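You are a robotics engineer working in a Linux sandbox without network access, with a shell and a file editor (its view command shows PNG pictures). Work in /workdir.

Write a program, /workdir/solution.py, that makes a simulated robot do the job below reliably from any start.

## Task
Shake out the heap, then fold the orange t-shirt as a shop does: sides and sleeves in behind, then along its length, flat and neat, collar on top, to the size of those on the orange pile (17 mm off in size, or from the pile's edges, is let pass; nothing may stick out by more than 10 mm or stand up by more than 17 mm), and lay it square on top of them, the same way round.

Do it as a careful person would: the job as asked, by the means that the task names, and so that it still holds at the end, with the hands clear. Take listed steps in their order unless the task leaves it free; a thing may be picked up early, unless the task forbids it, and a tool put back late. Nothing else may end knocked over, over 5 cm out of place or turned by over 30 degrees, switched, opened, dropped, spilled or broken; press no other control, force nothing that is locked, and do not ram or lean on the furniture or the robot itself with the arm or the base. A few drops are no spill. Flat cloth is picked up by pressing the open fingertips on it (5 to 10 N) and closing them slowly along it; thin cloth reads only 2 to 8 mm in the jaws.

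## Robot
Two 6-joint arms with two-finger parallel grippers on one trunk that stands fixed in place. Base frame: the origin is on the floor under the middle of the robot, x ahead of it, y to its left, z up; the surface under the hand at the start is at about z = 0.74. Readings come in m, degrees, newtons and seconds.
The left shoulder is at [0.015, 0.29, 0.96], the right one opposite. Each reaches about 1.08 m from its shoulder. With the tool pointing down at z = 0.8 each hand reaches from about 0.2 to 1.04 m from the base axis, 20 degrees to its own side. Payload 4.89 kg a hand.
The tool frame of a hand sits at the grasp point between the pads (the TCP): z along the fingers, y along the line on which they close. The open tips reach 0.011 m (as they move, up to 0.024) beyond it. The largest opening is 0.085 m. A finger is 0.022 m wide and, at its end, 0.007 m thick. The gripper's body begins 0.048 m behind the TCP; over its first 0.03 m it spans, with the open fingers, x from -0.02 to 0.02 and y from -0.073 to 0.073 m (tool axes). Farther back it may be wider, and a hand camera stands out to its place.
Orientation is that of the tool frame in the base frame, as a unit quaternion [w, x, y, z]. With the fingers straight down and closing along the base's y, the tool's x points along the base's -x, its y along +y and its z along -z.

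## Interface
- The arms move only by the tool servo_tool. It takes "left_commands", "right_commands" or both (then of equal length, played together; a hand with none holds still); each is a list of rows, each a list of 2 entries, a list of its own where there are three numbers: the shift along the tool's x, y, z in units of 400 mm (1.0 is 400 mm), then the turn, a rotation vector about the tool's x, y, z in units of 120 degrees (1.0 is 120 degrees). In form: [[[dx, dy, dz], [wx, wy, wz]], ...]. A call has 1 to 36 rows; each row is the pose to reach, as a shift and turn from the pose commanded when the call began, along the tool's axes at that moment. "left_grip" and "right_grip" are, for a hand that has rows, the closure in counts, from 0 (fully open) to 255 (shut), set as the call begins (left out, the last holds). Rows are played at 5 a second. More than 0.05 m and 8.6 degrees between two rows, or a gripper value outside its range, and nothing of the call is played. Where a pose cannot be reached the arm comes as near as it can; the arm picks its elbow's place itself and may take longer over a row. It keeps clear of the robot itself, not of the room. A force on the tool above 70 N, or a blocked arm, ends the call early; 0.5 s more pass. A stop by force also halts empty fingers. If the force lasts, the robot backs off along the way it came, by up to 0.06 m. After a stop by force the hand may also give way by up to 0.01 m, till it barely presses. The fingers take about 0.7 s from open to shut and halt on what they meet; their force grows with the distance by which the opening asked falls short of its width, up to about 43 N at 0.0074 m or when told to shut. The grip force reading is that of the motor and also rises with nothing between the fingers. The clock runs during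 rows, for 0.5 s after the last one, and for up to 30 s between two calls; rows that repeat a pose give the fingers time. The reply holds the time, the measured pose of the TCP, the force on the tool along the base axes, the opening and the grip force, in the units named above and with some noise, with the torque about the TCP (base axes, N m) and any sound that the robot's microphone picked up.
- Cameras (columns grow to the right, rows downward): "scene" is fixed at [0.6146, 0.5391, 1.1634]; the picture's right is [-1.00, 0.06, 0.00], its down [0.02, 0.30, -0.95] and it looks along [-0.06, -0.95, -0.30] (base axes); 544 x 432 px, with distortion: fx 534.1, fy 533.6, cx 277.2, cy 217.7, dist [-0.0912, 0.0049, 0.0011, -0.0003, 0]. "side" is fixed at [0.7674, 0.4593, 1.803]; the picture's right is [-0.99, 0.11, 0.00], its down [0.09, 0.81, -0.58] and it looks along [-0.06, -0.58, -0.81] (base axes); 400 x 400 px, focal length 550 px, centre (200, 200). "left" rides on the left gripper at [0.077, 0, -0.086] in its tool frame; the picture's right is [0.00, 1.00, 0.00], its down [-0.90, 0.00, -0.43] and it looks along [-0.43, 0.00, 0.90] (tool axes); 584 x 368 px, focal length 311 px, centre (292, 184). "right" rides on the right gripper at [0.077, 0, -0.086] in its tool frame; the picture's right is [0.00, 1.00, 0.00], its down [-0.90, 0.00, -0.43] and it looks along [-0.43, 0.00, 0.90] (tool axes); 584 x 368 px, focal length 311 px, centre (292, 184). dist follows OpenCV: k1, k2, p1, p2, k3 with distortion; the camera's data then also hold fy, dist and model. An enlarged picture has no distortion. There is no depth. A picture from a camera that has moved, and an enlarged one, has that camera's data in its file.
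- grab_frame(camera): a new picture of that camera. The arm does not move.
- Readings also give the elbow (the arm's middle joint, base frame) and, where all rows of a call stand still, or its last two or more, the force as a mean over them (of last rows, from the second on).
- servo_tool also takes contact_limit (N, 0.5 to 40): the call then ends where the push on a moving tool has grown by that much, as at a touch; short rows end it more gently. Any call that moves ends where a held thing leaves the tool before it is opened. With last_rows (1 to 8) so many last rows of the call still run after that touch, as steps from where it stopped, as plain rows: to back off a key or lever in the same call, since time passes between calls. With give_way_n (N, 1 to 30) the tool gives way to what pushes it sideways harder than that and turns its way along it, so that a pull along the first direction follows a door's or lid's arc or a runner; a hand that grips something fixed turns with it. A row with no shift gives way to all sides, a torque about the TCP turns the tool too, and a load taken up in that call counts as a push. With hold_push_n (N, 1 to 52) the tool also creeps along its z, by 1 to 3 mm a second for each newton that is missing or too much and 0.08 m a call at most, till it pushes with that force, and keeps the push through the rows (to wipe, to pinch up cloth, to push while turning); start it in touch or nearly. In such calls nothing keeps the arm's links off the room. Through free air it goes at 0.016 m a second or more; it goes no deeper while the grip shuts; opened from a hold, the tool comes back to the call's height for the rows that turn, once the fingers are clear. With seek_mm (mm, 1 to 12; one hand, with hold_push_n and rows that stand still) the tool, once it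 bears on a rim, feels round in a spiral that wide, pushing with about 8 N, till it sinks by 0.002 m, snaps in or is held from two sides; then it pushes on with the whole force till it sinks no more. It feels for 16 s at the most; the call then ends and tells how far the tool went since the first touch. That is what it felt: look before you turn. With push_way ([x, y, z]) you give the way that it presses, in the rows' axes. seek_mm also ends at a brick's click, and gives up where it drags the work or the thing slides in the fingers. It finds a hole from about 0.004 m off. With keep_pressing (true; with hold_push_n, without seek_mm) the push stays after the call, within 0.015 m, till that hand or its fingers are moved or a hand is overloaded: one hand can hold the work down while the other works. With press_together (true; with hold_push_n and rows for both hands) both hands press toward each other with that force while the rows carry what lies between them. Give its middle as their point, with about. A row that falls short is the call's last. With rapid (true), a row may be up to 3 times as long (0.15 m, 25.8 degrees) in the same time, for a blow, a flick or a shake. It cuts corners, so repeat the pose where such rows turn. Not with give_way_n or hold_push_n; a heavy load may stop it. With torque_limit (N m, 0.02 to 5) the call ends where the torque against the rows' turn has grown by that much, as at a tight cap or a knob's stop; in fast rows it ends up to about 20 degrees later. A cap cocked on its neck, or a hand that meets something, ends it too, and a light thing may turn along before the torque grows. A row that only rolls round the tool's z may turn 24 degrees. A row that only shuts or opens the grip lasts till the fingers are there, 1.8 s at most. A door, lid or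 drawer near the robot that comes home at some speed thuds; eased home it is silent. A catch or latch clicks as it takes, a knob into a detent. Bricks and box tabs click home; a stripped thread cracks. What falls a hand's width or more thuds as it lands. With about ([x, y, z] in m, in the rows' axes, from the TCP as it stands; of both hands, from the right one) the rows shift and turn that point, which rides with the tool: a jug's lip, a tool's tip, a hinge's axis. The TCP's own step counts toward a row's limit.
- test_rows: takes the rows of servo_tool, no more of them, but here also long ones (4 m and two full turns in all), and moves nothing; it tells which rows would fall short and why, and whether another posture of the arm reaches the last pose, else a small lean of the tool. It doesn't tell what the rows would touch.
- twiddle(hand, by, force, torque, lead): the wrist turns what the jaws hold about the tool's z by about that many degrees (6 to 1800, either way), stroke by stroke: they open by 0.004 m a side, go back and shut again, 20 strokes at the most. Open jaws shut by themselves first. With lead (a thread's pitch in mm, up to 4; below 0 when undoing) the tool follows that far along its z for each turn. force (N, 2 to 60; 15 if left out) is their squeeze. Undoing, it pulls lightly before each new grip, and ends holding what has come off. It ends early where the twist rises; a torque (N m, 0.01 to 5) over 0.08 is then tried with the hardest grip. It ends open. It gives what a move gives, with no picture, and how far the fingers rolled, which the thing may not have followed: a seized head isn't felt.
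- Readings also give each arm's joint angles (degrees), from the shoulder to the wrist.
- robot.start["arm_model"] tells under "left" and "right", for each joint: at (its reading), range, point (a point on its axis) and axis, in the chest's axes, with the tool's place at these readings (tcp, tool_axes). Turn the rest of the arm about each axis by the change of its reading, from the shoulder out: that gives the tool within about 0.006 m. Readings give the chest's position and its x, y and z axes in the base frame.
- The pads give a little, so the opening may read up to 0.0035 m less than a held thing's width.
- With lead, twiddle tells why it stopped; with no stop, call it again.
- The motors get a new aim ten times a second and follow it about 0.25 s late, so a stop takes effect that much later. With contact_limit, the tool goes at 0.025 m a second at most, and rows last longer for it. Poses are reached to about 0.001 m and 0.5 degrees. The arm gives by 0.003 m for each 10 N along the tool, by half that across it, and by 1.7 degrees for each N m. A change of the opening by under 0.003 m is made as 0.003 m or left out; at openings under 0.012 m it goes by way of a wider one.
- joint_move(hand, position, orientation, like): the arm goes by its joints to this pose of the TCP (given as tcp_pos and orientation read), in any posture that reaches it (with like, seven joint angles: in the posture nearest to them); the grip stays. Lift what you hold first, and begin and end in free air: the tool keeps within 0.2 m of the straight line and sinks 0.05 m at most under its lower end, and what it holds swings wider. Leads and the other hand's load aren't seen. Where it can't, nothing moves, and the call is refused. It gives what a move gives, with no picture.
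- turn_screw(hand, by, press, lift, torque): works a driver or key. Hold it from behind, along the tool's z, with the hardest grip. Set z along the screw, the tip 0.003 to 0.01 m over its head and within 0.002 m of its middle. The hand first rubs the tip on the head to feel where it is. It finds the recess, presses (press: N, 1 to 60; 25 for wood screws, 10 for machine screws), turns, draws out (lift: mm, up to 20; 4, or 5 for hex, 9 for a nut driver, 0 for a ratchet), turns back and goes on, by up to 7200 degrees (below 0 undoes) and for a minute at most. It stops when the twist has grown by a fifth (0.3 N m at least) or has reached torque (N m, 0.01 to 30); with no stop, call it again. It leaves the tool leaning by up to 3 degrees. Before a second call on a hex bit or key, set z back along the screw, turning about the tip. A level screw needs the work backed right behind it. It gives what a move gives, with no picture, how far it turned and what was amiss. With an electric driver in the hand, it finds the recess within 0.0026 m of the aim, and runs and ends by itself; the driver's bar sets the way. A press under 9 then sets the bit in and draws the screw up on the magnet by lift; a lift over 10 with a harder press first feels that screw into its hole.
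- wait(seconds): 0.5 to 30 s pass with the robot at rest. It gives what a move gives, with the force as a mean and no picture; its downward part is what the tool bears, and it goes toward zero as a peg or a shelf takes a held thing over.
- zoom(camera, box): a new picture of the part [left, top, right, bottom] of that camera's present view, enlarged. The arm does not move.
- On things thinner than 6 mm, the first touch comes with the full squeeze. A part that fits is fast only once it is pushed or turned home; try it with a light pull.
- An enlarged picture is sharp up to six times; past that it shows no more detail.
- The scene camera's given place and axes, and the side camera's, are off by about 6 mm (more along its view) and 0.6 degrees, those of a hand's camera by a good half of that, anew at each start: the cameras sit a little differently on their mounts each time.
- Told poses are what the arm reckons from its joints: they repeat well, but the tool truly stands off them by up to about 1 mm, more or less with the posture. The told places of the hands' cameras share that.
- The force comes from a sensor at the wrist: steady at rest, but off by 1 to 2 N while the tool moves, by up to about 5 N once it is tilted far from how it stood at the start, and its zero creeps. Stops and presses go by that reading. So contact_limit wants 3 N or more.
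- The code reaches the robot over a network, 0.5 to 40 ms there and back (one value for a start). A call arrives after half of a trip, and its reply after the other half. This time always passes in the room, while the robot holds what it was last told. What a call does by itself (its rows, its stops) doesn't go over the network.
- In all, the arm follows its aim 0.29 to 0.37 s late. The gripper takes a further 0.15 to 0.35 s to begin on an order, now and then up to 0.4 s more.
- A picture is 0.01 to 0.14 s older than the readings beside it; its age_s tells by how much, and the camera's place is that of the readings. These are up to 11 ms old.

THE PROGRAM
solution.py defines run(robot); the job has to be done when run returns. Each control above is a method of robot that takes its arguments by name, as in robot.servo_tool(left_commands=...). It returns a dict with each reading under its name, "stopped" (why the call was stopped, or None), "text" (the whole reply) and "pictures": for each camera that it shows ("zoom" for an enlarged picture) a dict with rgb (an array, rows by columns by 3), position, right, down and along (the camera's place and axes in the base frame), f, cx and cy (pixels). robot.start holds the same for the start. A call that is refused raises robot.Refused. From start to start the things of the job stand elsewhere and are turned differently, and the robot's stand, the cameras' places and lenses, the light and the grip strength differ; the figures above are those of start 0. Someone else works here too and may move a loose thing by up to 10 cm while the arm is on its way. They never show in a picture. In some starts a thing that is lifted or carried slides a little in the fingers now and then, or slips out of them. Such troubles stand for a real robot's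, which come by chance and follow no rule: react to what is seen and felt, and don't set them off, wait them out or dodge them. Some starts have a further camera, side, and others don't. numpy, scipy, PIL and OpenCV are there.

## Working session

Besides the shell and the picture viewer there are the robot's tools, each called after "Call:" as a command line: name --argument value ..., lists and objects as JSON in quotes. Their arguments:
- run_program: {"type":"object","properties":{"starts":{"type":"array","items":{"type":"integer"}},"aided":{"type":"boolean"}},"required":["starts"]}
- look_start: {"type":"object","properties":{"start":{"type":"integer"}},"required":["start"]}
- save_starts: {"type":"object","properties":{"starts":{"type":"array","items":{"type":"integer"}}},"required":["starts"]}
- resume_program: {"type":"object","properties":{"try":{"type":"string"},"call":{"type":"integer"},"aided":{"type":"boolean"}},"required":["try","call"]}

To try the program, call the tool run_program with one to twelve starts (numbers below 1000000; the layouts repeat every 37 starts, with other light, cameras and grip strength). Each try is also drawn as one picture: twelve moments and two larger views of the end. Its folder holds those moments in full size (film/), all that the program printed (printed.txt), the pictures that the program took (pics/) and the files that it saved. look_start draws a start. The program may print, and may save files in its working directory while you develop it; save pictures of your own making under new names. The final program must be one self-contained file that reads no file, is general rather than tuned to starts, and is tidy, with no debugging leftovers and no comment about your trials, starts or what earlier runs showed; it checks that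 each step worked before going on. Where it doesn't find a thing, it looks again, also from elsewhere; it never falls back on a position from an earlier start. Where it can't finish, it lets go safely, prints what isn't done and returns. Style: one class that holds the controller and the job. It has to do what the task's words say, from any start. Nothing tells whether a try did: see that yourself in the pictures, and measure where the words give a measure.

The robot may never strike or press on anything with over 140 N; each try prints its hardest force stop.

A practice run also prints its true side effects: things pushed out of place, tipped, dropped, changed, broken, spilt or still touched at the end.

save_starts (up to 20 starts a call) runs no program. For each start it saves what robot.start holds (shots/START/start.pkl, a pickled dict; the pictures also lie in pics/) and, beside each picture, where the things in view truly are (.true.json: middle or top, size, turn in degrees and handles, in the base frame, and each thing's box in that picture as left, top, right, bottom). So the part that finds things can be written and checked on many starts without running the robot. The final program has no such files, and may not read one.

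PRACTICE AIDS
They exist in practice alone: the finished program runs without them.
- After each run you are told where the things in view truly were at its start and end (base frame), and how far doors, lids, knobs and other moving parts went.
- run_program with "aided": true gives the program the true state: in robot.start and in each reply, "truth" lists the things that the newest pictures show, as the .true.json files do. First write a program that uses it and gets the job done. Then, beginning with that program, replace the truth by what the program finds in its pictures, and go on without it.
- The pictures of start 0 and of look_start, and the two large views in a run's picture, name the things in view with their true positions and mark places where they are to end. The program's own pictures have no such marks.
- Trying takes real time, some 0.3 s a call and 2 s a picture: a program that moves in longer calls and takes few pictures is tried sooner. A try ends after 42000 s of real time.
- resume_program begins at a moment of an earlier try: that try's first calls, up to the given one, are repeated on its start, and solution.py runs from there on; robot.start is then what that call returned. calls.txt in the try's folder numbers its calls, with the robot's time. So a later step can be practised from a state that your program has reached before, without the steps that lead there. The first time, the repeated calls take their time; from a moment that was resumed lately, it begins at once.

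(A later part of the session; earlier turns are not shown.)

```bash
cd /workdir && sed -n 720,1090p src/main.py
```

```text
        if self.pinch({hand: self.leaned(hand, pinch, self.heading(pinch[3]))}, 0.045, shirt):
            stations = ((shirt['middle'], 0.5), (self.work + [0.15, 0], 0.5), (self.work + [0.15, 0], 0.3),
                        (self.work - [0.15, 0], 0.02))
            self.carry(*({hand: self.leaned(hand, [*place, height, pinch[3], 0, 0])} for place, height in stations))
            self.shirt_place = self.work
            self.let_go([hand])

    @staticmethod
    def shows_front(shirt):
        return shirt['print area'] > 3.5e-3 and shirt['area'] > 0.07

    def straight_between(self, outline, first, second):
        """Whether the outline runs straight from one of its corners to another."""
        start, end = sorted(cdist([first, second], outline).argmin(1))
        stretch = min(outline[start:end], np.vstack([outline[end:], outline[:start]]), key=len)
        return np.abs((stretch - first) @ self.across(self.unit(second - first))).mean() < 0.012

    def promise(self, shirt, pair):
        """How well the shirt is likely to fall open when it hangs from a pair of its corners."""
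        (first, _, first_turn), (second, _, second_turn) = pair
        span = np.linalg.norm(first - second)
        score = min(span, 0.5) + 2e-4 * (min(first_turn, 85) + min(second_turn, 85))
        if self.shows_front(shirt):             # the emblem lies between the cuffs
            return score - 3 * max(0.0, np.linalg.norm((first + second) / 2 - shirt['emblem']) - 0.06)
        held = [any(np.linalg.norm(corner - place) < 0.06 for place in self.last_held) for corner in (first, second)]
        if all(held):
            return score - 0.3
        hung_lowest = max(first[0], second[0]) > shirt['outline'][:, 0].max() - 0.03
        like_hem = any(held) and hung_lowest and span > 0.2 and self.straight_between(shirt['outline'], first, second)
        return score + 0.35 * like_hem

    def shake_out(self, shirt, choice):
        """Take the shirt by two corners, stretch and shake it, and trail it down toward the robot."""
        ahead = np.array([1.0, 0.0])
        pairs = sorted(itertools.combinations(self.corners(shirt['outline']), 2),
                       key=lambda pair: -self.promise(shirt, pair))
        for pair in pairs[choice:choice + 4]:
            pair = sorted(pair, key=lambda corner: -corner[0][1])
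            pinches = [self.end_pinch(hand, corner, inward) for hand, (corner, inward, _) in zip(HANDS, pair)]
            middle, gap = (pinches[0][:2] + pinches[1][:2]) / 2, pinches[0][:2] - pinches[1][:2]
            start, wide = max(np.linalg.norm(gap) / 2, 0.12), max(np.linalg.norm(gap) / 2, 0.215)
            way, room = self.plan(*self.abreast(pinches, [
                (middle + 0.15 * (self.work - middle), 0.15, -self.across(self.unit(gap)), start),
                (self.work + 0.12 * ahead, 0.42, ahead, start), (self.work + 0.12 * ahead, 0.42, ahead, wide),
                (self.work + 0.2 * ahead, 0.35, ahead, wide), (self.work - 0.19 * ahead, 0.015, ahead, wide)]))
            if room > 0.005:
                break
        else:
            self.fetch(shirt, choice)
            return False
        if not self.pinch(way[0], 0.045, shirt, hover=0.15):
            return False
        if self.carry(*way[1:3]):
            self.move(way[3], contact_limit=5)
            slack = {hand: (pose - way[3][hand]) * [0, 1, 0, 0, 0, 0] for hand, pose in self.here().items()}
            if (len(self.holding()) == 2 and self.shake()
                    and self.carry(*({hand: poses[hand] + slack[hand] for hand in HANDS} for poses in way[4:]))):
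                self.shaken, self.shirt_place = True, self.work - 0.03 * ahead
                self.last_held = [pose[:2] for pose in self.here().values()]
                self.let_go()
                return True
        self.put_down()
        return False

    def end_pinch(self, hand, corner, inward):
        """A pinch of a corner, across it unless the hand has to lean too far for that."""
        options = []
        for turn in (0, 30, -30, 60, -60, 90):
            pose = self.pose(corner + 0.019 * inward, 0.003, self.heading(self.angle(inward) + turn))
            leaned = self.leaned(hand, pose, self.heading(pose[3]))
            room = self.arm(hand, leaned)[0]
            options.append((min(room['reach'], room['wall'] - 0.018) < 0.01,
                            np.linalg.norm(leaned[4:]) + 0.25 * abs(turn), turn, pose))
        return min(options)[-1]

    @staticmethod
    def face_up(shirt, hem):
        """Whether the shirt's body shows its front: the print's letters lie below its emblem."""
        if shirt['print area'] < 2e-4:
            return False
        lowest = np.percentile((shirt['print'] - hem['middle']) @ hem['up'], 2)
        return 0.12 < lowest < min(0.26, (shirt['emblem'] - hem['middle']) @ hem['up'] - 0.05)

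    def hang_by_hem(self, shirt, hem):
        """Lift the shirt by its hem's ends and trail it down on its front, if it can be collar nearest."""
        up, along = hem['up'], self.unit(hem['ends'][1] - hem['ends'][0])
        front = up if self.face_up(shirt, hem) else -up
        pinches = [self.pose(self.rim(shirt['outline'], end + 0.017 * up, -inward) + 0.012 * inward, 0.003, inward)
                   for end, inward in zip(hem['ends'], (along, -along))]
        pinches.sort(key=lambda pinch: -pinch[:2] @ self.across(front))
        for turn in (0, 90, -90):
            way = self.heading(turn)
            if abs(self.angle(way, front)) > 125:
                continue
            poses, room = self.plan(*self.abreast(pinches, [
                (hem['middle'] + 0.05 * up, 0.14, front), (self.work - 0.14 * way, 0.47, way),
                (self.work - 0.25 * way, 0.465, way), (self.work + 0.2 * way, 0.012, way)]))
            if room > 0.005:
                break
        else:
            return False
        if self.pinch(poses[0], 0.042, shirt):
            if self.carry(*poses[1:3]) and self.shake() and self.carry(*poses[3:]):
                self.shirt_place, self.last_held = self.work, []
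                self.let_go()
            else:
                self.put_down()
        return True

    def lies_flat(self, shirt, hem):
        """Whether the shirt lies wide open on its front at the free place, its collar toward the robot."""
        neck = self.neck(shirt['outline'], hem)
        return (hem['misfit'] < 0.06 and shirt['print area'] < 1e-4
                and abs(np.linalg.norm(neck - hem['middle']) - SHIRT_LENGTH) < 0.02
                and abs(self.angle(-hem['up'])) < 15 and abs(self.angle(neck - hem['middle'], hem['up'])) < 7
                and np.linalg.norm((neck + hem['middle']) / 2 - self.work) < 0.07)

    def open_out(self):
        """Shake the shirt out and lay it flat on its front. Gives its view and its hem."""
        misses = hangs = 0
        while self.state['time_s'] < PATIENCE:
            shirt = self.look_at_shirt(0.58 if self.shaken else 0.48)
            hem = self.find_hem(shirt['outline']) if self.shaken else None
            if hem and hem['misfit'] > 0.08 and self.shows_front(shirt):
                hem = None
            if self.off_pile(shirt['outline']).min() < 0.005 and self.off_pile(shirt['middle']) < 0.08:
                self.fetch(shirt, misses)
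                misses += 1
            elif hem and self.lies_flat(shirt, hem):
                return shirt, hem
            elif hem and hangs < 5 and self.hang_by_hem(shirt, hem):
                hangs += 1
            else:
                misses, hangs = 0 if self.shake_out(shirt, misses // 2 % 4) else misses + 1, 0
        raise RuntimeError('the shirt does not come to lie flat')

    # ------------------------------------------------------------------ folding

    def fold(self, shirt, tracks, opening):
        """Pinch and turn over a part of the shirt. None if it is not picked up, False if it is lost."""
        way, room = self.plan(*tracks)
        if room < 0.005:
            return False
        if not self.pinch(way[0], opening, shirt):
            return None
        done = self.carry(*way[1:], rest=1)
        self.let_go()
        return done

    def fold_side(self, shirt, crease, up, out, bite):
        """Fold a side and its sleeve in over the line that runs up the shirt from crease."""
        outline = shirt['outline']
        rise, reach = (outline - crease) @ up, (outline - crease) @ out
        hem = self.rim(outline, crease + up * (rise[reach > 0.02].min() + 0.027), out)
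        sleeve = outline[np.argmax((reach + 0.25 * rise) * (rise > 0.2))]
        tracks = []
        for place, arch, drop in ((hem - bite * out, 0.025, 0.012), (sleeve - bite * out, 0.055, 0.018)):
            way = 2 * ((place - crease) @ out - 0.0075)
            tracks.append([self.pose(place - share * way * out,
                                     np.interp(share, (0, 0.3, 0.65, 1), (0.003, arch, arch, drop)),
                                     out, -20 * min(1.0, share / 0.7) * out) for share in np.linspace(0, 1, 13)])
        return self.fold(shirt, tracks, 0.042)

    def side_edge(self, shirt, crease, up, out):
        """The line of a folded side, as its start and its way up; None unless it is straight and in place."""
        rise, reach = ((shirt['outline'] - crease) @ way for way in (up, out))
        side = (rise > 0.03) & (rise < SHIRT_LENGTH - 0.06) & (reach > -0.07)
        if side.sum() < 140:
            return None
        point, direction = self.line_through(shirt['outline'][side & (rise > 0.09)])
        direction *= np.sign(direction @ up)
        stray = (shirt['outline'][side] - point) @ self.across(direction) * (self.across(up) @ out)
        start = point + direction * ((crease - point) @ direction)
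        if (stray.max() < 0.012 and stray.min() > -0.03
                and abs((start - crease) @ out) < 0.025 and abs(self.angle(direction, up)) < 6):
            return start, direction

    def fold_sides(self, shirt, hem):
        """Fold both sides in to the pile's width. Gives the strip, or None if it went wrong."""
        width = self.pile['body width'] - SPREAD
        start, up = hem['middle'], self.unit(self.neck(shirt['outline'], hem) - hem['middle'])
        for side, share in ((-1, 0.5), (1, 1.0)):
            up = self.unit(up + side * self.across(up) * share * TAPER / SHIRT_LENGTH)
            out = side * self.across(up)
            crease = start + out * share * (width - TAPER)
            for bite in (0.012, 0.015, 0.018):
                folded = self.fold_side(shirt, crease, up, out, bite)
                before, shirt = shirt, self.look_at_shirt()
                if folded is not None:
                    break
                crease = crease + shirt['middle'] - before['middle']
            edge = folded and self.side_edge(shirt, crease, up, out)
            if not edge:
                return None
            start, up = edge
        strip = self.box(shirt, up)
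        return strip if abs(strip['body width'] - width + TAPER) < 0.015 else None

    def waist(self, strip, along):
        """The strip's middle and its width at a distance up from its centre."""
        near = strip['outline'][np.abs(self.own(strip, strip['outline'])[:, 0] - along) < 0.015]
        left, right = (near[self.own(strip, near)[:, 1] * side > 0].mean(0) for side in (1, -1))
        return (left + right) / 2, np.linalg.norm(left - right)

    def fold_in_half(self, strip):
        """Turn the collar half over onto the hem half, low enough to keep the sleeves in. False if it fails."""
        for bite in (0.018, 0.022, 0.026):
            (hem, _), (chest, width) = (self.waist(strip, side * (strip['length'] / 2 - 0.045)) for side in (-1, 1))
            up, tracks = self.unit(chest - hem), []
            crease = chest + up * (0.045 - self.pile['length'] - 0.009)
            for side in (1, -1):
                line = crease + side * self.across(up) * (width / 2 - 0.016)
                radius = (self.rim(strip['outline'], line, up) - line) @ up - bite - 0.011
                tracks.append([self.pose(line + up * (0.011 + radius * np.cos(turn)),
                                         0.003 + 0.004 * turn + ARCH * radius * np.sin(turn), up, -3 * turn * up)
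                               for turn in np.linspace(0, np.pi, 19)])
            folded = self.fold(strip, tracks, 0.046)
            if folded is not None:
                self.shirt_place = crease - up * self.pile['length'] / 2
                return folded
            strip = self.box(self.look_at_shirt(), up)
        return False

    def look_at_bundle(self):
        """The folded shirt on the table; None unless it lies print up and has about the pile's size."""
        shirt = self.look_at_shirt(0.42, 0.015)
        if not (self.looks_folded(shirt) and shirt['print area'] > 1e-3 and self.off_pile(shirt['middle']) > 0.1):
            return None
        bundle = self.box(shirt, np.array([1.0, 0.0]))
        aside = self.across(bundle['way']) * (bundle['body width'] / 2 - 0.018)
        bundle.update(base=0.0, fold=[self.rim(bundle['outline'], bundle['centre'] + side * aside, -bundle['way'])
                                      for side in (1, -1)])
        if (-0.02 < bundle['length'] - self.pile['length'] < 0.024
                and -0.035 < bundle['width'] - self.pile['width'] < 0.012
                and bundle['jut'] < STICK_OUT + 0.002 and self.own(bundle, bundle['print'].mean(0))[0] < 0):
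            return bundle

    # ------------------------------------------------------------------ onto the pile

    def bundle_way(self, bundle, centre, collar, base):
        """The hands' way with the bundle's fold; the right hand's alone where the left cannot follow."""
        way, clear = bundle['way'], self.pile['top'] + 0.26
        middle, end = np.mean(bundle['fold'], 0) + 0.008 * way, centre - collar * (self.pile['length'] / 2 - 0.025)
        stations = [(middle, bundle['base'] + 0.008, way), (middle + 0.05 * way, bundle['base'] + 0.1, way),
                    (middle + 0.1 * way, clear, way), (end + 0.222 * collar, clear, collar)]
        stations += [(end + along * collar, base + height, collar)
                     for along, height in ((0.13, 0.145), (0.03, 0.05), (0.0, 0.034))]
        pinches = [self.pose(place + 0.008 * way, bundle['base'] + 0.008, way, tilt * self.across(way))
                   for place, tilt in zip(bundle['fold'], (24, 14))]
        poses, room = self.plan(*self.abreast(pinches, stations[1:]))
        if room < 0:
            poses = [{'right': self.leaned('right', self.pose(*station))} for station in stations]
            if min(min(self.arm('right', pose['right'])[0].values()) for pose in poses) < 0:
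                raise RuntimeError('the pile is out of reach')
        return poses

    def move_bundle(self, bundle, centre, collar, base):
        """Hang the bundle from its fold and trail it down round a centre, its collar end first."""
        poses = self.bundle_way(bundle, centre, collar, base)
        if not self.pinch(poses[0], 0.05, bundle):
            return False
        if not (self.carry(*poses[1:4], speed=0.035, rest=3) and self.carry(*poses[4:], speed=0.025, rest=1)):
            self.put_down()
            return False
        self.move(self.here(poses[0], up=-0.02), contact_limit=3)
        self.let_go(poses[0])
        return True

    def laid_fold(self, stack, bundle):
        """Where the middle of the fold lies in the pile's axes, going by the emblem; None if that is hidden."""
        if 0.7 < stack['emblem area'] / bundle['emblem area'] < 1.45:
            return (self.own(self.pile, stack['emblem']) - self.own(bundle, bundle['emblem'])
                    + self.own(bundle, np.mean(bundle['fold'], 0)))

    def sticks_out(self, stack):
        """How far anything but the pile juts from the laid shirt's sides or shows beside its shoulders."""
        along, aside = self.own(self.pile, stack['outline']).T
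        shoulders = along > along.max() - 0.028
        return max([stack['jut']] + [reach.max() - reach[shoulders].max() for reach in (aside, -aside)
                                     if reach.max() > self.pile['width'] / 2 - 0.002])

    def lies_square(self, stack, bundle):
        """Whether the shirt covers the pile and keeps to its size and its edges."""
        fold, pile = self.laid_fold(stack, bundle), self.pile
        return (fold is not None and np.abs(fold + [pile['length'] / 2, 0]).max() < OFF_SIZE
                and self.off_pile(stack['outline']).max() < OFF_SIZE and self.sticks_out(stack) < STICK_OUT
                and all(stack[size] - pile[size] < OFF_SIZE + 0.003 for size in ('length', 'width')))

    def pat_flat(self):
        """Press down what stands up from the shirt on the pile. False if something still does."""
        pile = self.pile
        for pats in (4, 2, 0):
            points, surface = self.heights('right', pile['centre'], pile['top'] + 0.02, 0.12)
            own, rise = self.own(pile, points), median_filter(surface, 11) - pile['top']
            inner = (np.abs(own) < [0.098, 0.06]).all(-1)
            own, rise = own[inner], rise[inner]
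            usual, highest = np.percentile(rise, (50, 99))
            if highest < 0.037:
                break
            for _ in range(pats):
                along, aside = spot = np.clip(own[rise.argmax()], [-0.08, -0.04], [0.07, 0.04])
                self.pat(pile['centre'] + along * pile['way'] + aside * self.across(pile['way']), highest)
                rise = np.where(np.linalg.norm(own - spot, axis=1) < 0.045, 0.0, rise)
        return 0.008 < usual and highest < min(usual + STAND_UP, 0.048)

    def pat(self, place, rise):
        """Press the shut fingers lightly on a place of the laid shirt."""
        over = self.leaned('right', self.pose(place, self.pile['top'] + rise + 0.02))
        self.travel({'right': over}, 0.0)
        self.move({'right': over - [0, 0, rise + 0.015, 0, 0, 0]}, speed=0.005, contact_limit=3)
        self.move({'right': over}, speed=0.02)

    def take_back(self, stack, bundle):
        """Lift the shirt off the pile by its fold, if that can be told, and lay it on the free place."""
        fold, way = self.laid_fold(stack, bundle), self.pile['way']
        self.shirt_place = self.work + [0.08, 0.0]
        if fold is not None:
            half = bundle['body width'] / 2 - 0.018
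            ends = [self.pile['centre'] + fold[0] * way + (fold[1] + side * half) * self.across(way) for side in (1, -1)]
            self.move_bundle({**stack, 'way': way, 'fold': ends, 'base': self.pile['top'] + 0.008},
                             self.shirt_place, np.array([1.0, 0.0]), 0.0)

    def put_on_pile(self):
        """Lay the folded shirt on the pile. Gives the bundle as it lay before, or None if it is not laid."""
        for _ in range(3):
            bundle = self.look_at_bundle()
            if bundle is None:
                break
            self.measure_pile()
            if self.move_bundle(bundle, self.pile['centre'], self.pile['way'], self.pile['top']):
                return bundle

    def finish(self, bundle):
        """Pat the laid shirt flat. One that does not come to lie square and flat is taken off again."""
        stack = self.look_at_stack()
        if self.lies_square(stack, bundle):
            flat, stack = self.pat_flat(), self.look_at_stack()
            if flat and self.lies_square(stack, bundle):
                return True
        if self.state['time_s'] > 0.6 * PATIENCE:
            raise RuntimeError('the shirt lies on the pile, but not square and flat')
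        self.take_back(stack, bundle)
        return False

    # ------------------------------------------------------------------ the job

    def job(self):
        """Fold the shirt and lay it on the pile; after a step that went wrong it is shaken out anew."""
        self.survey()
        while self.state['time_s'] < PATIENCE:
            strip = self.fold_sides(*self.open_out())
            bundle = strip and self.fold_in_half(strip) and self.put_on_pile()
            if bundle and self.finish(bundle):
                return
        raise RuntimeError('the shirt is not folded and laid on the pile')

    def clear_hands(self):
        if self.holding():
            self.put_down()
        self.travel({hand: self.aside(hand) for hand in HANDS}, FULL_OPENING)

    def run(self):
        for step in (self.job, self.clear_hands):
            try:
                step()
            except (RuntimeError, self.robot.Refused) as trouble:
                print(f'Not done: {trouble}.')


def run(robot):
    ShirtFolder(robot).run()
```

```bash
cd /workdir && cat src/devtail.py; cat src/x6.py; ls src runs | head -200
```

```text
# ======================================================================== development harness
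import os, re, sys, time, pickle, inspect, traceback
_LOG = open('log.txt', 'a')
def log(*a): print(*a, file=_LOG, flush=True)
START = int((re.search(r'start(\d+)', os.getcwd()) or [0, -1])[1])
def brief(v):
    if isinstance(v, dict): return {k: brief(x) for k, x in v.items() if k not in ('outline', 'print', 'rgb')}
    if isinstance(v, (list, tuple)): return [brief(x) for x in v] if len(v) < 5 else '...'
    if isinstance(v, np.ndarray): return v.round(4).tolist() if v.size < 10 else '...'
    return round(float(v), 4) if isinstance(v, (float, np.floating)) else v
class Spy:
    def __init__(s, robot): s.r = robot; s.n = 0; s.k = 0; s.t0 = time.time(); s.start = robot.start; s.Refused = robot.Refused; s.truth = None
    def where(s): return '>'.join(f.function for f in inspect.stack(0)[2:12][::-1] if f.function not in ('play', 'move', 'wrapped', 'run', 'job', 'picture', '<genexpr>', '<module>', '_run_code', '_run_module_code', 'run_path', '_run_module_as_main'))[-60:]
    def servo_tool(s, **a):
        r = s.r.servo_tool(**a); s.k += 1
        log('#%d [%s] t=%.1f real=%.0f' % (s.k, s.where(), r['time_s'], time.time() - s.t0), *['%s %s o%.4f F%s' % (h[0], np.round(r[h + '_tcp_pos'], 3).tolist(), r[h + '_opening'], r[h + '_ft_force']) for h in HANDS], 'STOP ' + r['stopped'] if r['stopped'] else '')
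        return r
    def seen(s, r):
        s.k += 1
        if r.get('truth'): s.truth = r['truth']
        return r
    def grab_frame(s, **a): return s.seen(s.r.grab_frame(**a))
    def zoom(s, **a): return s.seen(s.r.zoom(**a))
    def wait(s, **a): return s.seen(s.r.wait(**a))
class Dev(ShirtFolder):
    def __init__(s, robot): super().__init__(Spy(robot)); s.n = 0; s.last_pic = None
    def save(s, name, **data):
        s.n += 1; f = '%02d_%s' % (s.n, name)
        pickle.dump(dict(data, truth=s.robot.truth, call=s.robot.k, pile=s.pile, work=s.work, wall=s.wall, turn=dict(s.camera_turn)), open(f + '.pkl', 'wb'))
        T = [t for t in s.robot.truth or [] if t['name'] == 'orange t-shirt']
        log('saved', f, 'call', s.robot.k, [(t['own_corners'], t['neck'], t['lies_open'], t['top_z']) for t in T])
    def picture(s, hand, box=None):
        s.last_pic = super().picture(hand, box); return s.last_pic
    def look(s, *a):
        t = super().look(*a); s.save('look_' + inspect.stack(0)[2].function.replace('wrapped', inspect.stack(0)[3].function).replace('_', ''), pic=s.last_pic, thing=t); return t
    def find_wall(s, picture, limit):
        s.save('wall', pic=picture, limit=limit); return super().find_wall(picture, limit)
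    def still_there(s, hand, place, thing):
        ok = super().still_there(hand, place, thing); s.save('hover', pic=s.last_pic, place=place, thing=thing, ok=ok)
        if not ok: log('NOT THERE', hand, place)
        return ok
    def heights(s, *a):
        r = super().heights(*a); s.save('heights', pic=s.last_pic, result=r); return r
    def snap(s, cam):
        try: p = s.robot.grab_frame(camera=cam)['pictures'][cam]
        except Exception: return
        s.n += 1; cv2.imwrite('%02d_%s.png' % (s.n, cam), p['rgb'][:, :, ::-1]); s.save('snap')
def _trace(name):
    f = getattr(Dev, name)
    def wrapped(s, *a, **k):
        r = f(s, *a, **k); log('=', name, brief(r[1]) if name == 'plan' else brief(r)); return r
    setattr(Dev, name, wrapped)
for _n in ('plan', 'find_wall', 'find_hem', 'lies_flat', 'side_edge', 'box', 'pinch', 'fold', 'look_at_bundle', 'move_bundle', 'fold_sides', 'lies_square', 'pat_flat', 'shake_out', 'fetch', 'hang_by_hem'):
    if hasattr(Dev, _n): _trace(_n)
PATIENCE = 380
ARCH = {39: 0.36, 44: 0.36, 48: 0.36, 42: 0.57, 46: 0.57, 49: 0.57}.get(START, ARCH)
_trace('sticks_out')
class X(Dev):
    opened = 0
    def open_out(s):
        s.opened += 1
        if s.opened > 1: raise RuntimeError('DEV: second pass')
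        return super().open_out()
    def carry(s, *w, **k):
        if k.get('speed') == 0.025: s.snap('scene')
        return super().carry(*w, **k)
def run(robot):
    s = X(robot); s.run(); log('pile', brief(s.pile), brief(s.camera_turn)); s.snap('scene')
runs:
002_start1
004_start0
005_start1
005_start10
005_start13
005_start2
005_start26
005_start3
005_start4
005_start5
005_start6
005_start7
005_start8
005_start9
006_start0
006_start111
006_start148
006_start185
006_start37
006_start74
007_start0
007_start111
007_start148
007_start185
007_start37
007_start74
008_start0
008_start111
008_start148
008_start185
008_start37
008_start74
009_start0
009_start111
009_start148
009_start185
009_start37
009_start74
010_start185
011_start1
011_start13
011_start2
011_start29
011_start31
011_start7
012_start16
012_start26
012_start3
012_start30
012_start32
012_start4
013_start40
013_start41
013_start45
013_start53
013_start67
013_start69
014_start104
014_start50
014_start51
014_start77
014_start82
014_start90
015_start15
015_start17
015_start18
015_start19
015_start20
015_start21
015_start22
015_start23
015_start24
015_start25
015_start27
015_start28
016_start33
016_start34
016_start35
016_start36
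016_start54
016_start55
017_start14
017_start38
017_start39
017_start42
017_start43
017_start44
017_start46
017_start47
017_start48
017_start49
017_start63
017_start91

src:
devtail.py
main.py
main_012.py
main_013.py
main_014.py
main_015.py
main_016.py
main_017.py
x1.py
x2.py
x3.py
x4.py
x5.py
x6.py
```

```bash
cd /workdir && cat dev/ends4.py; python3 dev/ends4.py '017_*'; ls runs/017_start48
```

```text
import sys; sys.path.insert(0,'/workdir/dev')
from off import *
from fin import prof
import os
ims=[]
for r in sorted(sum((glob.glob('/workdir/runs/'+g) for g in sys.argv[1].split(',')),[])):
    fs=sorted(glob.glob(r+'/*look_putonpile.pkl')+glob.glob(r+'/*look_finish.pkl'),key=lambda f:int(os.path.basename(f).split('_')[0]))
    if not fs: continue
    f=fs[-1]; d=load(f); P=d['pile']; T=sorted(tr(d,'folded orange t-shirt'),key=lambda t:-t['centre'][2])
    c,w=(np.array(T[0]['centre'][:2]),S.heading(T[0]['yaw']+90)) if T else (P['centre'],P['way'])
    t=d['thing']; e,lo,hi=prof(t['outline'],c,w,[-.09,-.04,0,.04,.07]); b=S.box(t,w)
    print(os.path.basename(r),'w',np.diff(e).ravel().round().astype(int),'| %.0f %.0f  %.0f %.0f'%(lo,hi,e.min(),e.max()),'box %.0f %.0f turn %.1f jut %.0f'%(b['length']*1e3,b['width']*1e3,S.angle(b['way'],w),b['jut']*1e3),'top',[round((q['top_z']-.782)*1e3) for q in tr(d)])
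    A=np.array([w,S.across(w)]); k=0.00066; W=S.grid((0,0),0.145,k)@A+c; n=len(W)//2
    im=cv2.remap(np.ascontiguousarray(d['pic']['rgb'][:,:,::-1]),(S.pixels(d['pic'],W,t['height'])-0.5).astype(np.float32),None,cv2.INTER_LINEAR)
    cv2.rectangle(im,(n-int(.092/k),n-int(.111/k)),(n+int(.092/k),n+int(.111/k)),(255,255,255),1); cv2.putText(im,os.path.basename(r),(4,14),0,0.5,(0,255,0)); ims.append(im)
sheet(ims,4)
017_start14 w [168 186 191 199 197] | -114 102  -111 91 box 222 200 turn -4.5 jut 2 top [38]
017_start38 w [165 177 187 195 198] | -117 104  -105 93 box 220 198 turn -1.8 jut 1 top [33]
017_start39 w [163 169 176 182 186] | -111 108  -95 92 box 219 187 turn -1.5 jut 2 top [35]
017_start42 w [166 169 179 187 194] | -110 114  -104 90 box 222 196 turn -3.6 jut 4 top [34]
017_start44 w [162 166 169 171 174] | -115 103  -85 90 box 219 175 turn 0.8 jut 2 top [38]
017_start46 w [162 174 180 178 184] | -108 111  -94 92 box 220 185 turn -1.2 jut 3 top [34]
017_start47 w [163 174 183 193 199] | -114 109  -96 103 box 224 199 turn -0.4 jut 1 top [32]
017_start48 w [169 178 189 197 205] | -107 104  -102 103 box 211 205 turn 1.2 jut 4 top [37]
017_start63 w [169 172 185 191 198] | -107 111  -98 101 box 218 198 turn -0.1 jut 3 top [33]
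017_start91 w [166 167 171 175 177] | -112 104  -83 94 box 218 177 turn 2.1 jut 3 top [37]
01_wall.pkl
02_heights.pkl
03_look_survey.pkl
04_look_openout.pkl
05_hover.pkl
06_hover.pkl
07_look_openout.pkl
08_look_openout.pkl
09_hover.pkl
10_hover.pkl
11_look_openout.pkl
12_hover.pkl
13_hover.pkl
14_look_foldsides.pkl
15_hover.pkl
16_hover.pkl
17_look_foldsides.pkl
18_hover.pkl
19_hover.pkl
20_look_lookatbundle.pkl
21_look_putonpile.pkl
22_hover.pkl
23_hover.pkl
24_scene.png
25_snap.pkl
26_look_finish.pkl
27_hover.pkl
28_hover.pkl
29_scene.png
30_snap.pkl
31_scene.png
32_snap.pkl
calls.txt
film
film.png
log.txt
pics
printed.txt
solution.py
```

View /tmp/a.png

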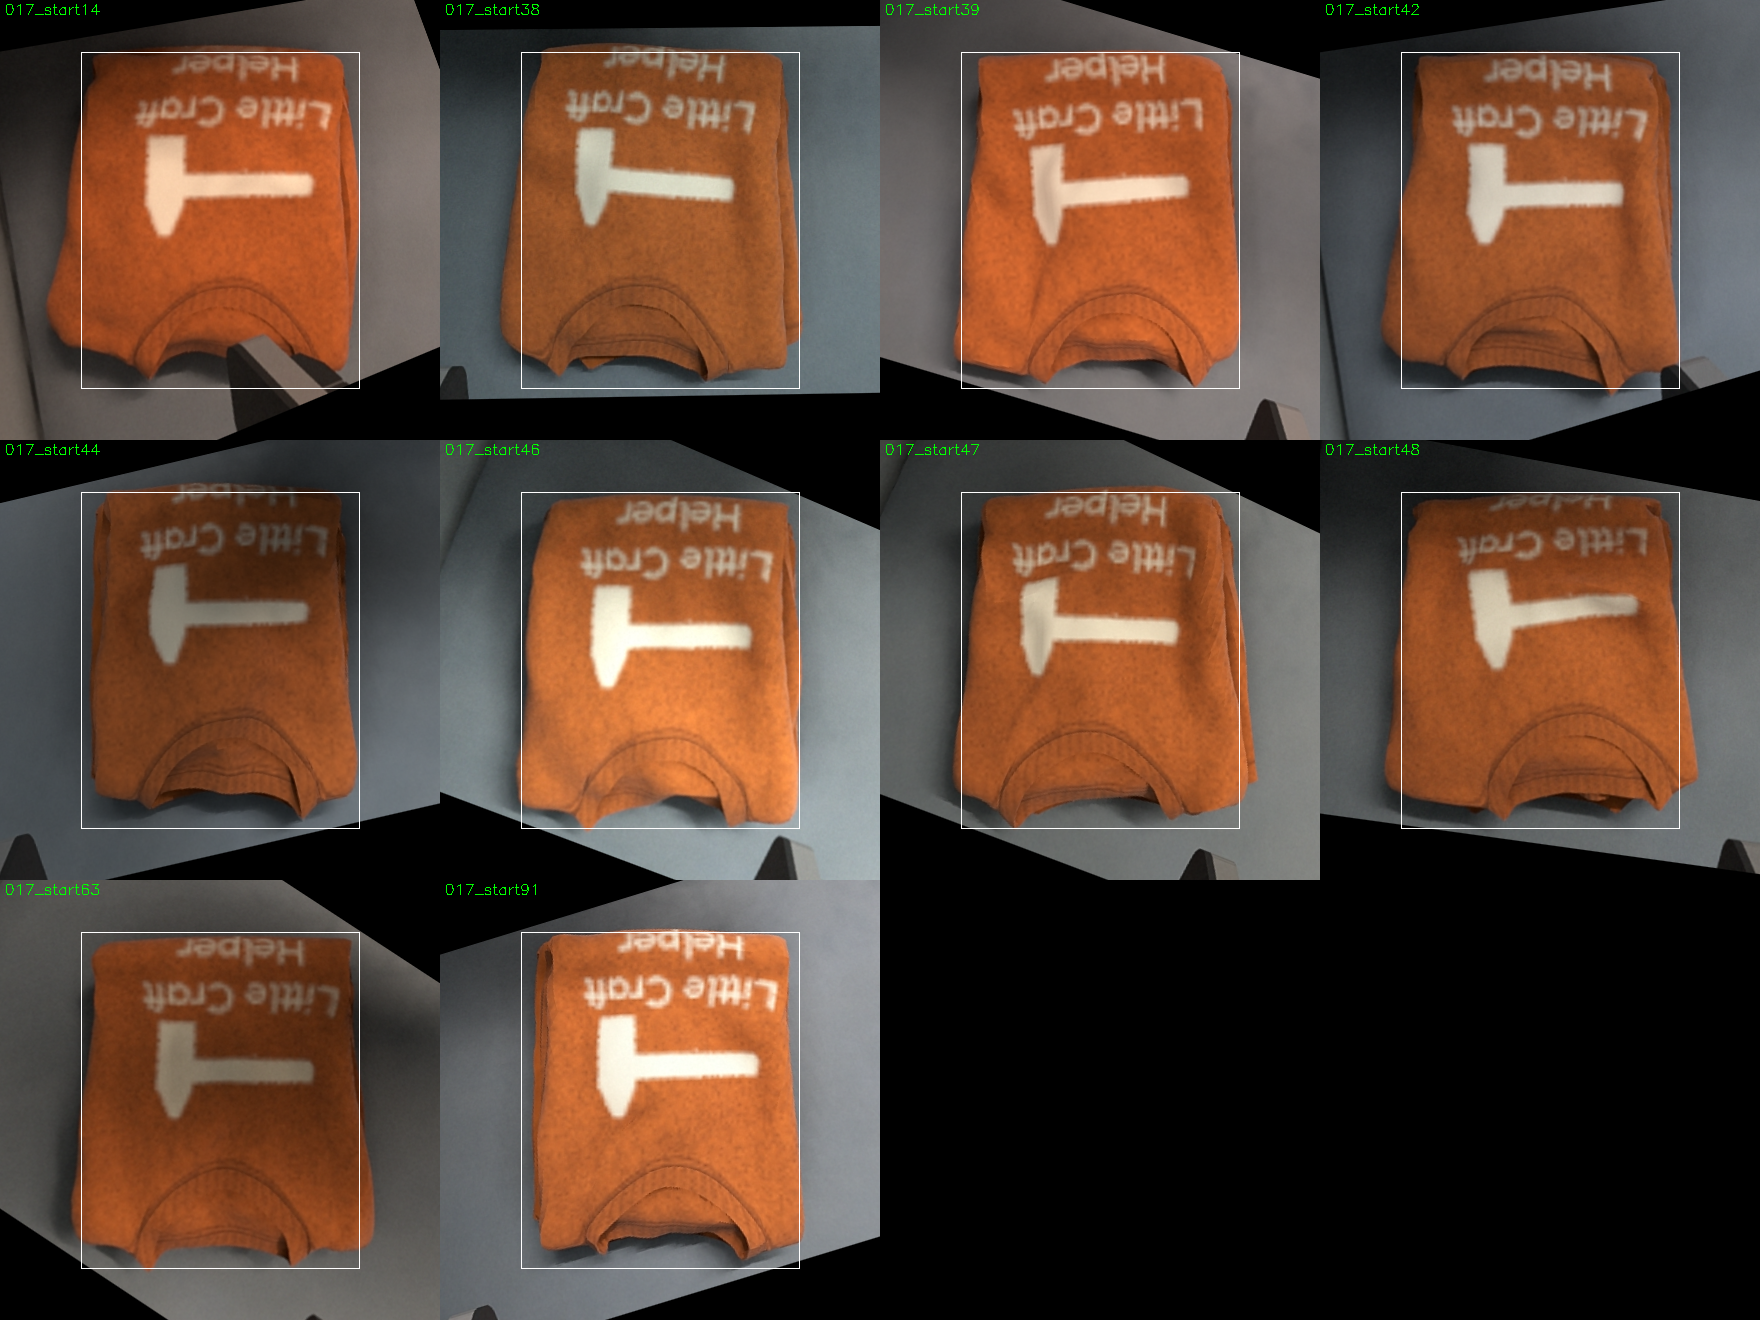

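```bash
cd /workdir && cat dev/fl.py dev/sb.py dev/off.py dev/fin.py; python3 dev/fl.py '017_*'; python3 dev/sb.py '017_*'
```

```text
import sys; sys.path.insert(0,'/workdir/dev')
from off import *
from fin import prof
import os
np.set_printoptions(linewidth=200)
rows=[]
for r in sorted(sum((glob.glob('/workdir/runs/'+g) for g in sys.argv[1].split(',')),[])):
    fs=sorted(glob.glob(r+'/*look_*.pkl'),key=lambda f:int(os.path.basename(f).split('_')[0]))
    for i,f in enumerate(fs):
        if 'lookatbundle' not in f or 'foldsides' not in fs[i-1] or i+2>=len(fs) or not ('finish' in fs[i+2] or 'putonpile' in fs[i+2]): continue
        df,d0,d1,d2=map(load,(fs[i-3],fs[i-1],f,fs[i+2])); b=S.box(d0['thing'],np.array([1.,0])); w=b['way']; P=d2['pile']
        e,_,_=prof(d0['thing']['outline'],b['centre'],w,[-.18,-.14,-.07,0,.1,.18]); g,lo,hi=prof(d2['thing']['outline'],P['centre'],P['way'],[-.085,-.04,0,.04,.07])
        t=tr(d0); cuffs=(S.own(b,np.array(t[0]['own_corners'])[2:,:2])[:,1]*1e3).round() if t else 0
        hem=S.find_hem(df['thing']['outline']); hw=np.linalg.norm(hem['ends'][0]-hem['ends'][1]); span=np.ptp(df['thing']['outline']@S.across(hem['up']))
        print(os.path.basename(r).ljust(12),'nominal %.0f'%(P['body width']*1e3),'flat %.0f %.0f'%(hw*1e3,span*1e3),'strip',np.diff(e).ravel().round().astype(int),'L %.0f'%(b['length']*1e3),'cuffs',cuffs,'laid',np.diff(g).ravel().round().astype(int),'%.0f %.0f'%(lo,hi),'mid',g.mean(1).round().astype(int))
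        rows.append(np.r_[np.diff(e).ravel(),np.diff(g).ravel()[[0,-1]]])
R=np.array(rows); print(R.mean(0).round(1),R.std(0).round(1)); print(np.corrcoef(R.T)[-2:].round(2))
import sys; sys.path.insert(0,'/workdir/dev')
from off import *
from fin import prof
import os
ims=[]
for r in sorted(sum((glob.glob('/workdir/runs/'+g) for g in sys.argv[1].split(',')),[])):
    fs=sorted(glob.glob(r+'/*look_*.pkl'),key=lambda f:int(os.path.basename(f).split('_')[0]))
    for i,f in enumerate(fs):
        if 'lookatbundle' not in f or 'foldsides' not in fs[i-1]: continue
        d0=load(fs[i-1]); d=load(f); b=S.box(d0['thing'],np.array([1.,0])); w=b['way']; A=np.array([w,S.across(w)]); k=0.001
        col=[]
        for q,(x0,x1) in ((d0,(-0.24,0.24)),(d,(-0.04,0.26))):
            W=np.stack(np.meshgrid(np.arange(x0,x1,k),np.arange(-0.115,0.115,k),indexing='ij'),-1)@A+b['centre']
            im=cv2.remap(np.ascontiguousarray(q['pic']['rgb'][:,:,::-1]),(S.pixels(q['pic'],W,0.01 if q is d0 else 0.015)-0.5).astype(np.float32),None,cv2.INTER_LINEAR)
            for s in (-83,83): cv2.line(im,(115+s,0),(115+s,999),(255,255,255),1)
            col.append(im)
        im=np.vstack(col); cv2.putText(im,os.path.basename(r)[9:]+' '+os.path.basename(f)[:2],(4,14),0,0.5,(0,255,0)); ims.append(im)
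sheet(ims,8)
"""Helpers to run src/main.py's perception on stored pictures."""
import sys, pickle, glob, json, numpy as np, cv2, importlib.util
spec = importlib.util.spec_from_file_location('main', '/workdir/src/main.py'); M = importlib.util.module_from_spec(spec); spec.loader.exec_module(M)
class R: start = {}; Refused = Exception
def new(): return M.ShirtFolder(R)
def conv(p):
    if 'axes' in p: return p
    return {'rgb': p['rgb'], 'place': np.array(p['position'], float), 'axes': np.array([p['right'], p['down'], p['along']], float), 'f': p['f'], 'centre': np.array([p['cx'], p['cy']])}
def load(f):
    d = pickle.load(open(f, 'rb')); d['pic'] = conv(d['pic']); return d
S = new()
class View:
    def __init__(s, pic, c, half=0.33, res=0.001, h=0.004):
        s.c, s.half, s.res = np.array(c[:2], float), half, res
        g = S.grid(s.c, half, res)
        px = (S.pixels(pic, g, h) - 0.5).astype(np.float32)
        s.im = cv2.remap(np.ascontiguousarray(pic['rgb'][:, :, ::-1]), px, None, cv2.INTER_LINEAR)
    def q(s, p): return tuple(int(round(v)) for v in ((np.array(p[:2]) - s.c + s.half) / s.res)[::-1])
    def line(s, pts, col=(0, 255, 0), closed=False): cv2.polylines(s.im, [np.array([s.q(p) for p in pts])], closed, col, 1); return s
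    def dot(s, p, col=(255, 255, 0), t=None):
        cv2.circle(s.im, s.q(p), 3, col, -1)
        if t is not None: cv2.putText(s.im, str(t), tuple(np.add(s.q(p), 4).tolist()), 0, 0.45, col)
        return s
    def text(s, t, row=0): cv2.putText(s.im, str(t), (4, 16 + 18 * row), 0, 0.55, (0, 255, 0), 1, cv2.LINE_AA); return s
    def rect(s, b, col=(255, 0, 0)):
        w, a = b['way'], S.across(b['way'])
        return s.line([b['centre'] + i * w * b['length'] / 2 + j * a * b['width'] / 2 for i, j in ((1, 1), (1, -1), (-1, -1), (-1, 1))], col, True)
def sheet(ims, cols, out='/tmp/a.png', h=None):
    ims = [i.im if isinstance(i, View) else i for i in ims]
    h = h or ims[0].shape[0]
    ims = [cv2.resize(i, (int(i.shape[1] * h / i.shape[0]), h), interpolation=cv2.INTER_AREA) for i in ims]
    rows = [np.hstack(ims[i:i + cols]) for i in range(0, len(ims), cols)]
    w = max(r.shape[1] for r in rows)
    cv2.imwrite(out, np.vstack([np.pad(r, ((0, 0), (0, w - r.shape[1]), (0, 0))) for r in rows]))
def tr(d, name='orange t-shirt'): return [t for t in d['truth'] or [] if t['name'] == name]
import sys; sys.path.insert(0,'/workdir/dev')
from off import *
import os
def prof(o,c,w,zs):
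    a=S.across(w); rise=(o-c)@w; side=(o-c)@a; out=[]
    for z in zs:
        m=np.abs(rise-z)<0.004; out.append((side[m].min(),side[m].max()) if m.any() else (0,0))
    return np.array(out)*1000,rise.min()*1000,rise.max()*1000
if __name__=='__main__':
  for r in sorted(sum((glob.glob('/workdir/runs/'+g) for g in sys.argv[1].split(',')),[])):
    fe=sorted(glob.glob(r+'/*look_<module>.pkl')); fs=sorted(glob.glob(r+'/*look_foldsides.pkl')); fh=sorted(glob.glob(r+'/*look_foldinhalf.pkl'))
    if not fe or not fh: continue
    st=S.box(load(fs[-1])['thing'],np.array([-1.,0])); p,_,_=prof(st['outline'],st['centre'],st['way'],[-.19,-.1,0,.06,.12,.16])
    b=S.box(load(fh[-1])['thing'],np.array([1.,0])); q,_,_=prof(b['outline'],b['centre'],b['way'],[-.09,-.04,0,.04,.07])
    d=load(fe[-1]); P=d['pile']; T=sorted(tr(d,'folded orange t-shirt'),key=lambda t:-t['centre'][2]); c,w=np.array(T[0]['centre'][:2]),S.heading(T[0]['yaw']+90)
    t=min(S.things(d['pic'],P['top']+0.012),key=lambda t:np.linalg.norm(t['middle']-c)); e,lo,hi=prof(t['outline'],c,w,[-.09,-.04,0,.04,.07])
    print(os.path.basename(r)[:14].ljust(14),'strip',np.diff(p).ravel().round().astype(int),'bundle',np.diff(q).ravel().round().astype(int),'%.0f'%(b['length']*1000),'end',np.diff(e).ravel().round().astype(int),'%.0f'%(hi-lo),'| %.0f %.0f  %.0f %.0f'%(lo,hi,e.min(),e.max()))
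017_start14  nominal 181 flat 311 394 strip [167 167 160 158 159 151] L 433 cuffs [-28.  56.] laid [170 185 191 198 199] -109 107 mid [ -2  -4  -5 -11 -14]
017_start38  nominal 180 flat 311 418 strip [162 162 156 159 159 150] L 441 cuffs [-21.  27.] laid [167 177 187 194 198] -109 106 mid [-3 -5 -6 -7 -7]
017_start39  nominal 181 flat 306 423 strip [171 168 162 161 159 147] L 445 cuffs [-20.  45.] laid [165 168 176 181 184] -109 107 mid [ 2  1 -1 -1 -3]
017_start42  nominal 180 flat 313 413 strip [156 155 153 153 156 152] L 441 cuffs [-22.  14.] laid [167 168 180 188 195] -109 113 mid [-1  0 -5 -8 -8]
017_start44  nominal 181 flat 313 400 strip [151 152 150 154 157 145] L 442 cuffs [-31.  -0.] laid [162 166 169 170 172] -110 104 mid [-2 -1 -1 -1  1]
017_start46  nominal 182 flat 315 417 strip [162 161 156 156 157 150] L 444 cuffs [-42.  27.] laid [165 174 178 175 182] -107 108 mid [ 2 -1  0 -1 -4]
017_start47  nominal 183 flat 317 415 strip [163 160 158 158 159 155] L 444 cuffs [-45.  23.] laid [165 174 182 192 199] -111 107 mid [2 3 4 2 2]
017_start48  nominal 182 flat 305 397 strip [170 169 164 159 155 150] L 449 cuffs [ 3. 47.] laid [172 179 189 197 205] -108 103 mid [-1 -3 -2  0  0]
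017_start63  nominal 183 flat 320 416 strip [164 164 161 161 164 154] L 452 cuffs [-45.   6.] laid [169 173 186 193 199] -107 107 mid [0 0 0 2 1]
017_start91  nominal 181 flat 311 422 strip [161 156 155 155 156 147] L 446 cuffs [-36.  21.] laid [166 166 169 172 173] -110 105 mid [ 0 -1 -1  0  1]
[162.8 161.4 157.6 157.5 158.1 150.1 166.7 190.5] [ 5.6  5.5  4.   2.6  2.3  3.   2.7 11.1]
[[0.58 0.69 0.72 0.43 0.02 0.43 1.   0.79]
 [0.5  0.6  0.65 0.53 0.26 0.75 0.79 1.  ]]
```

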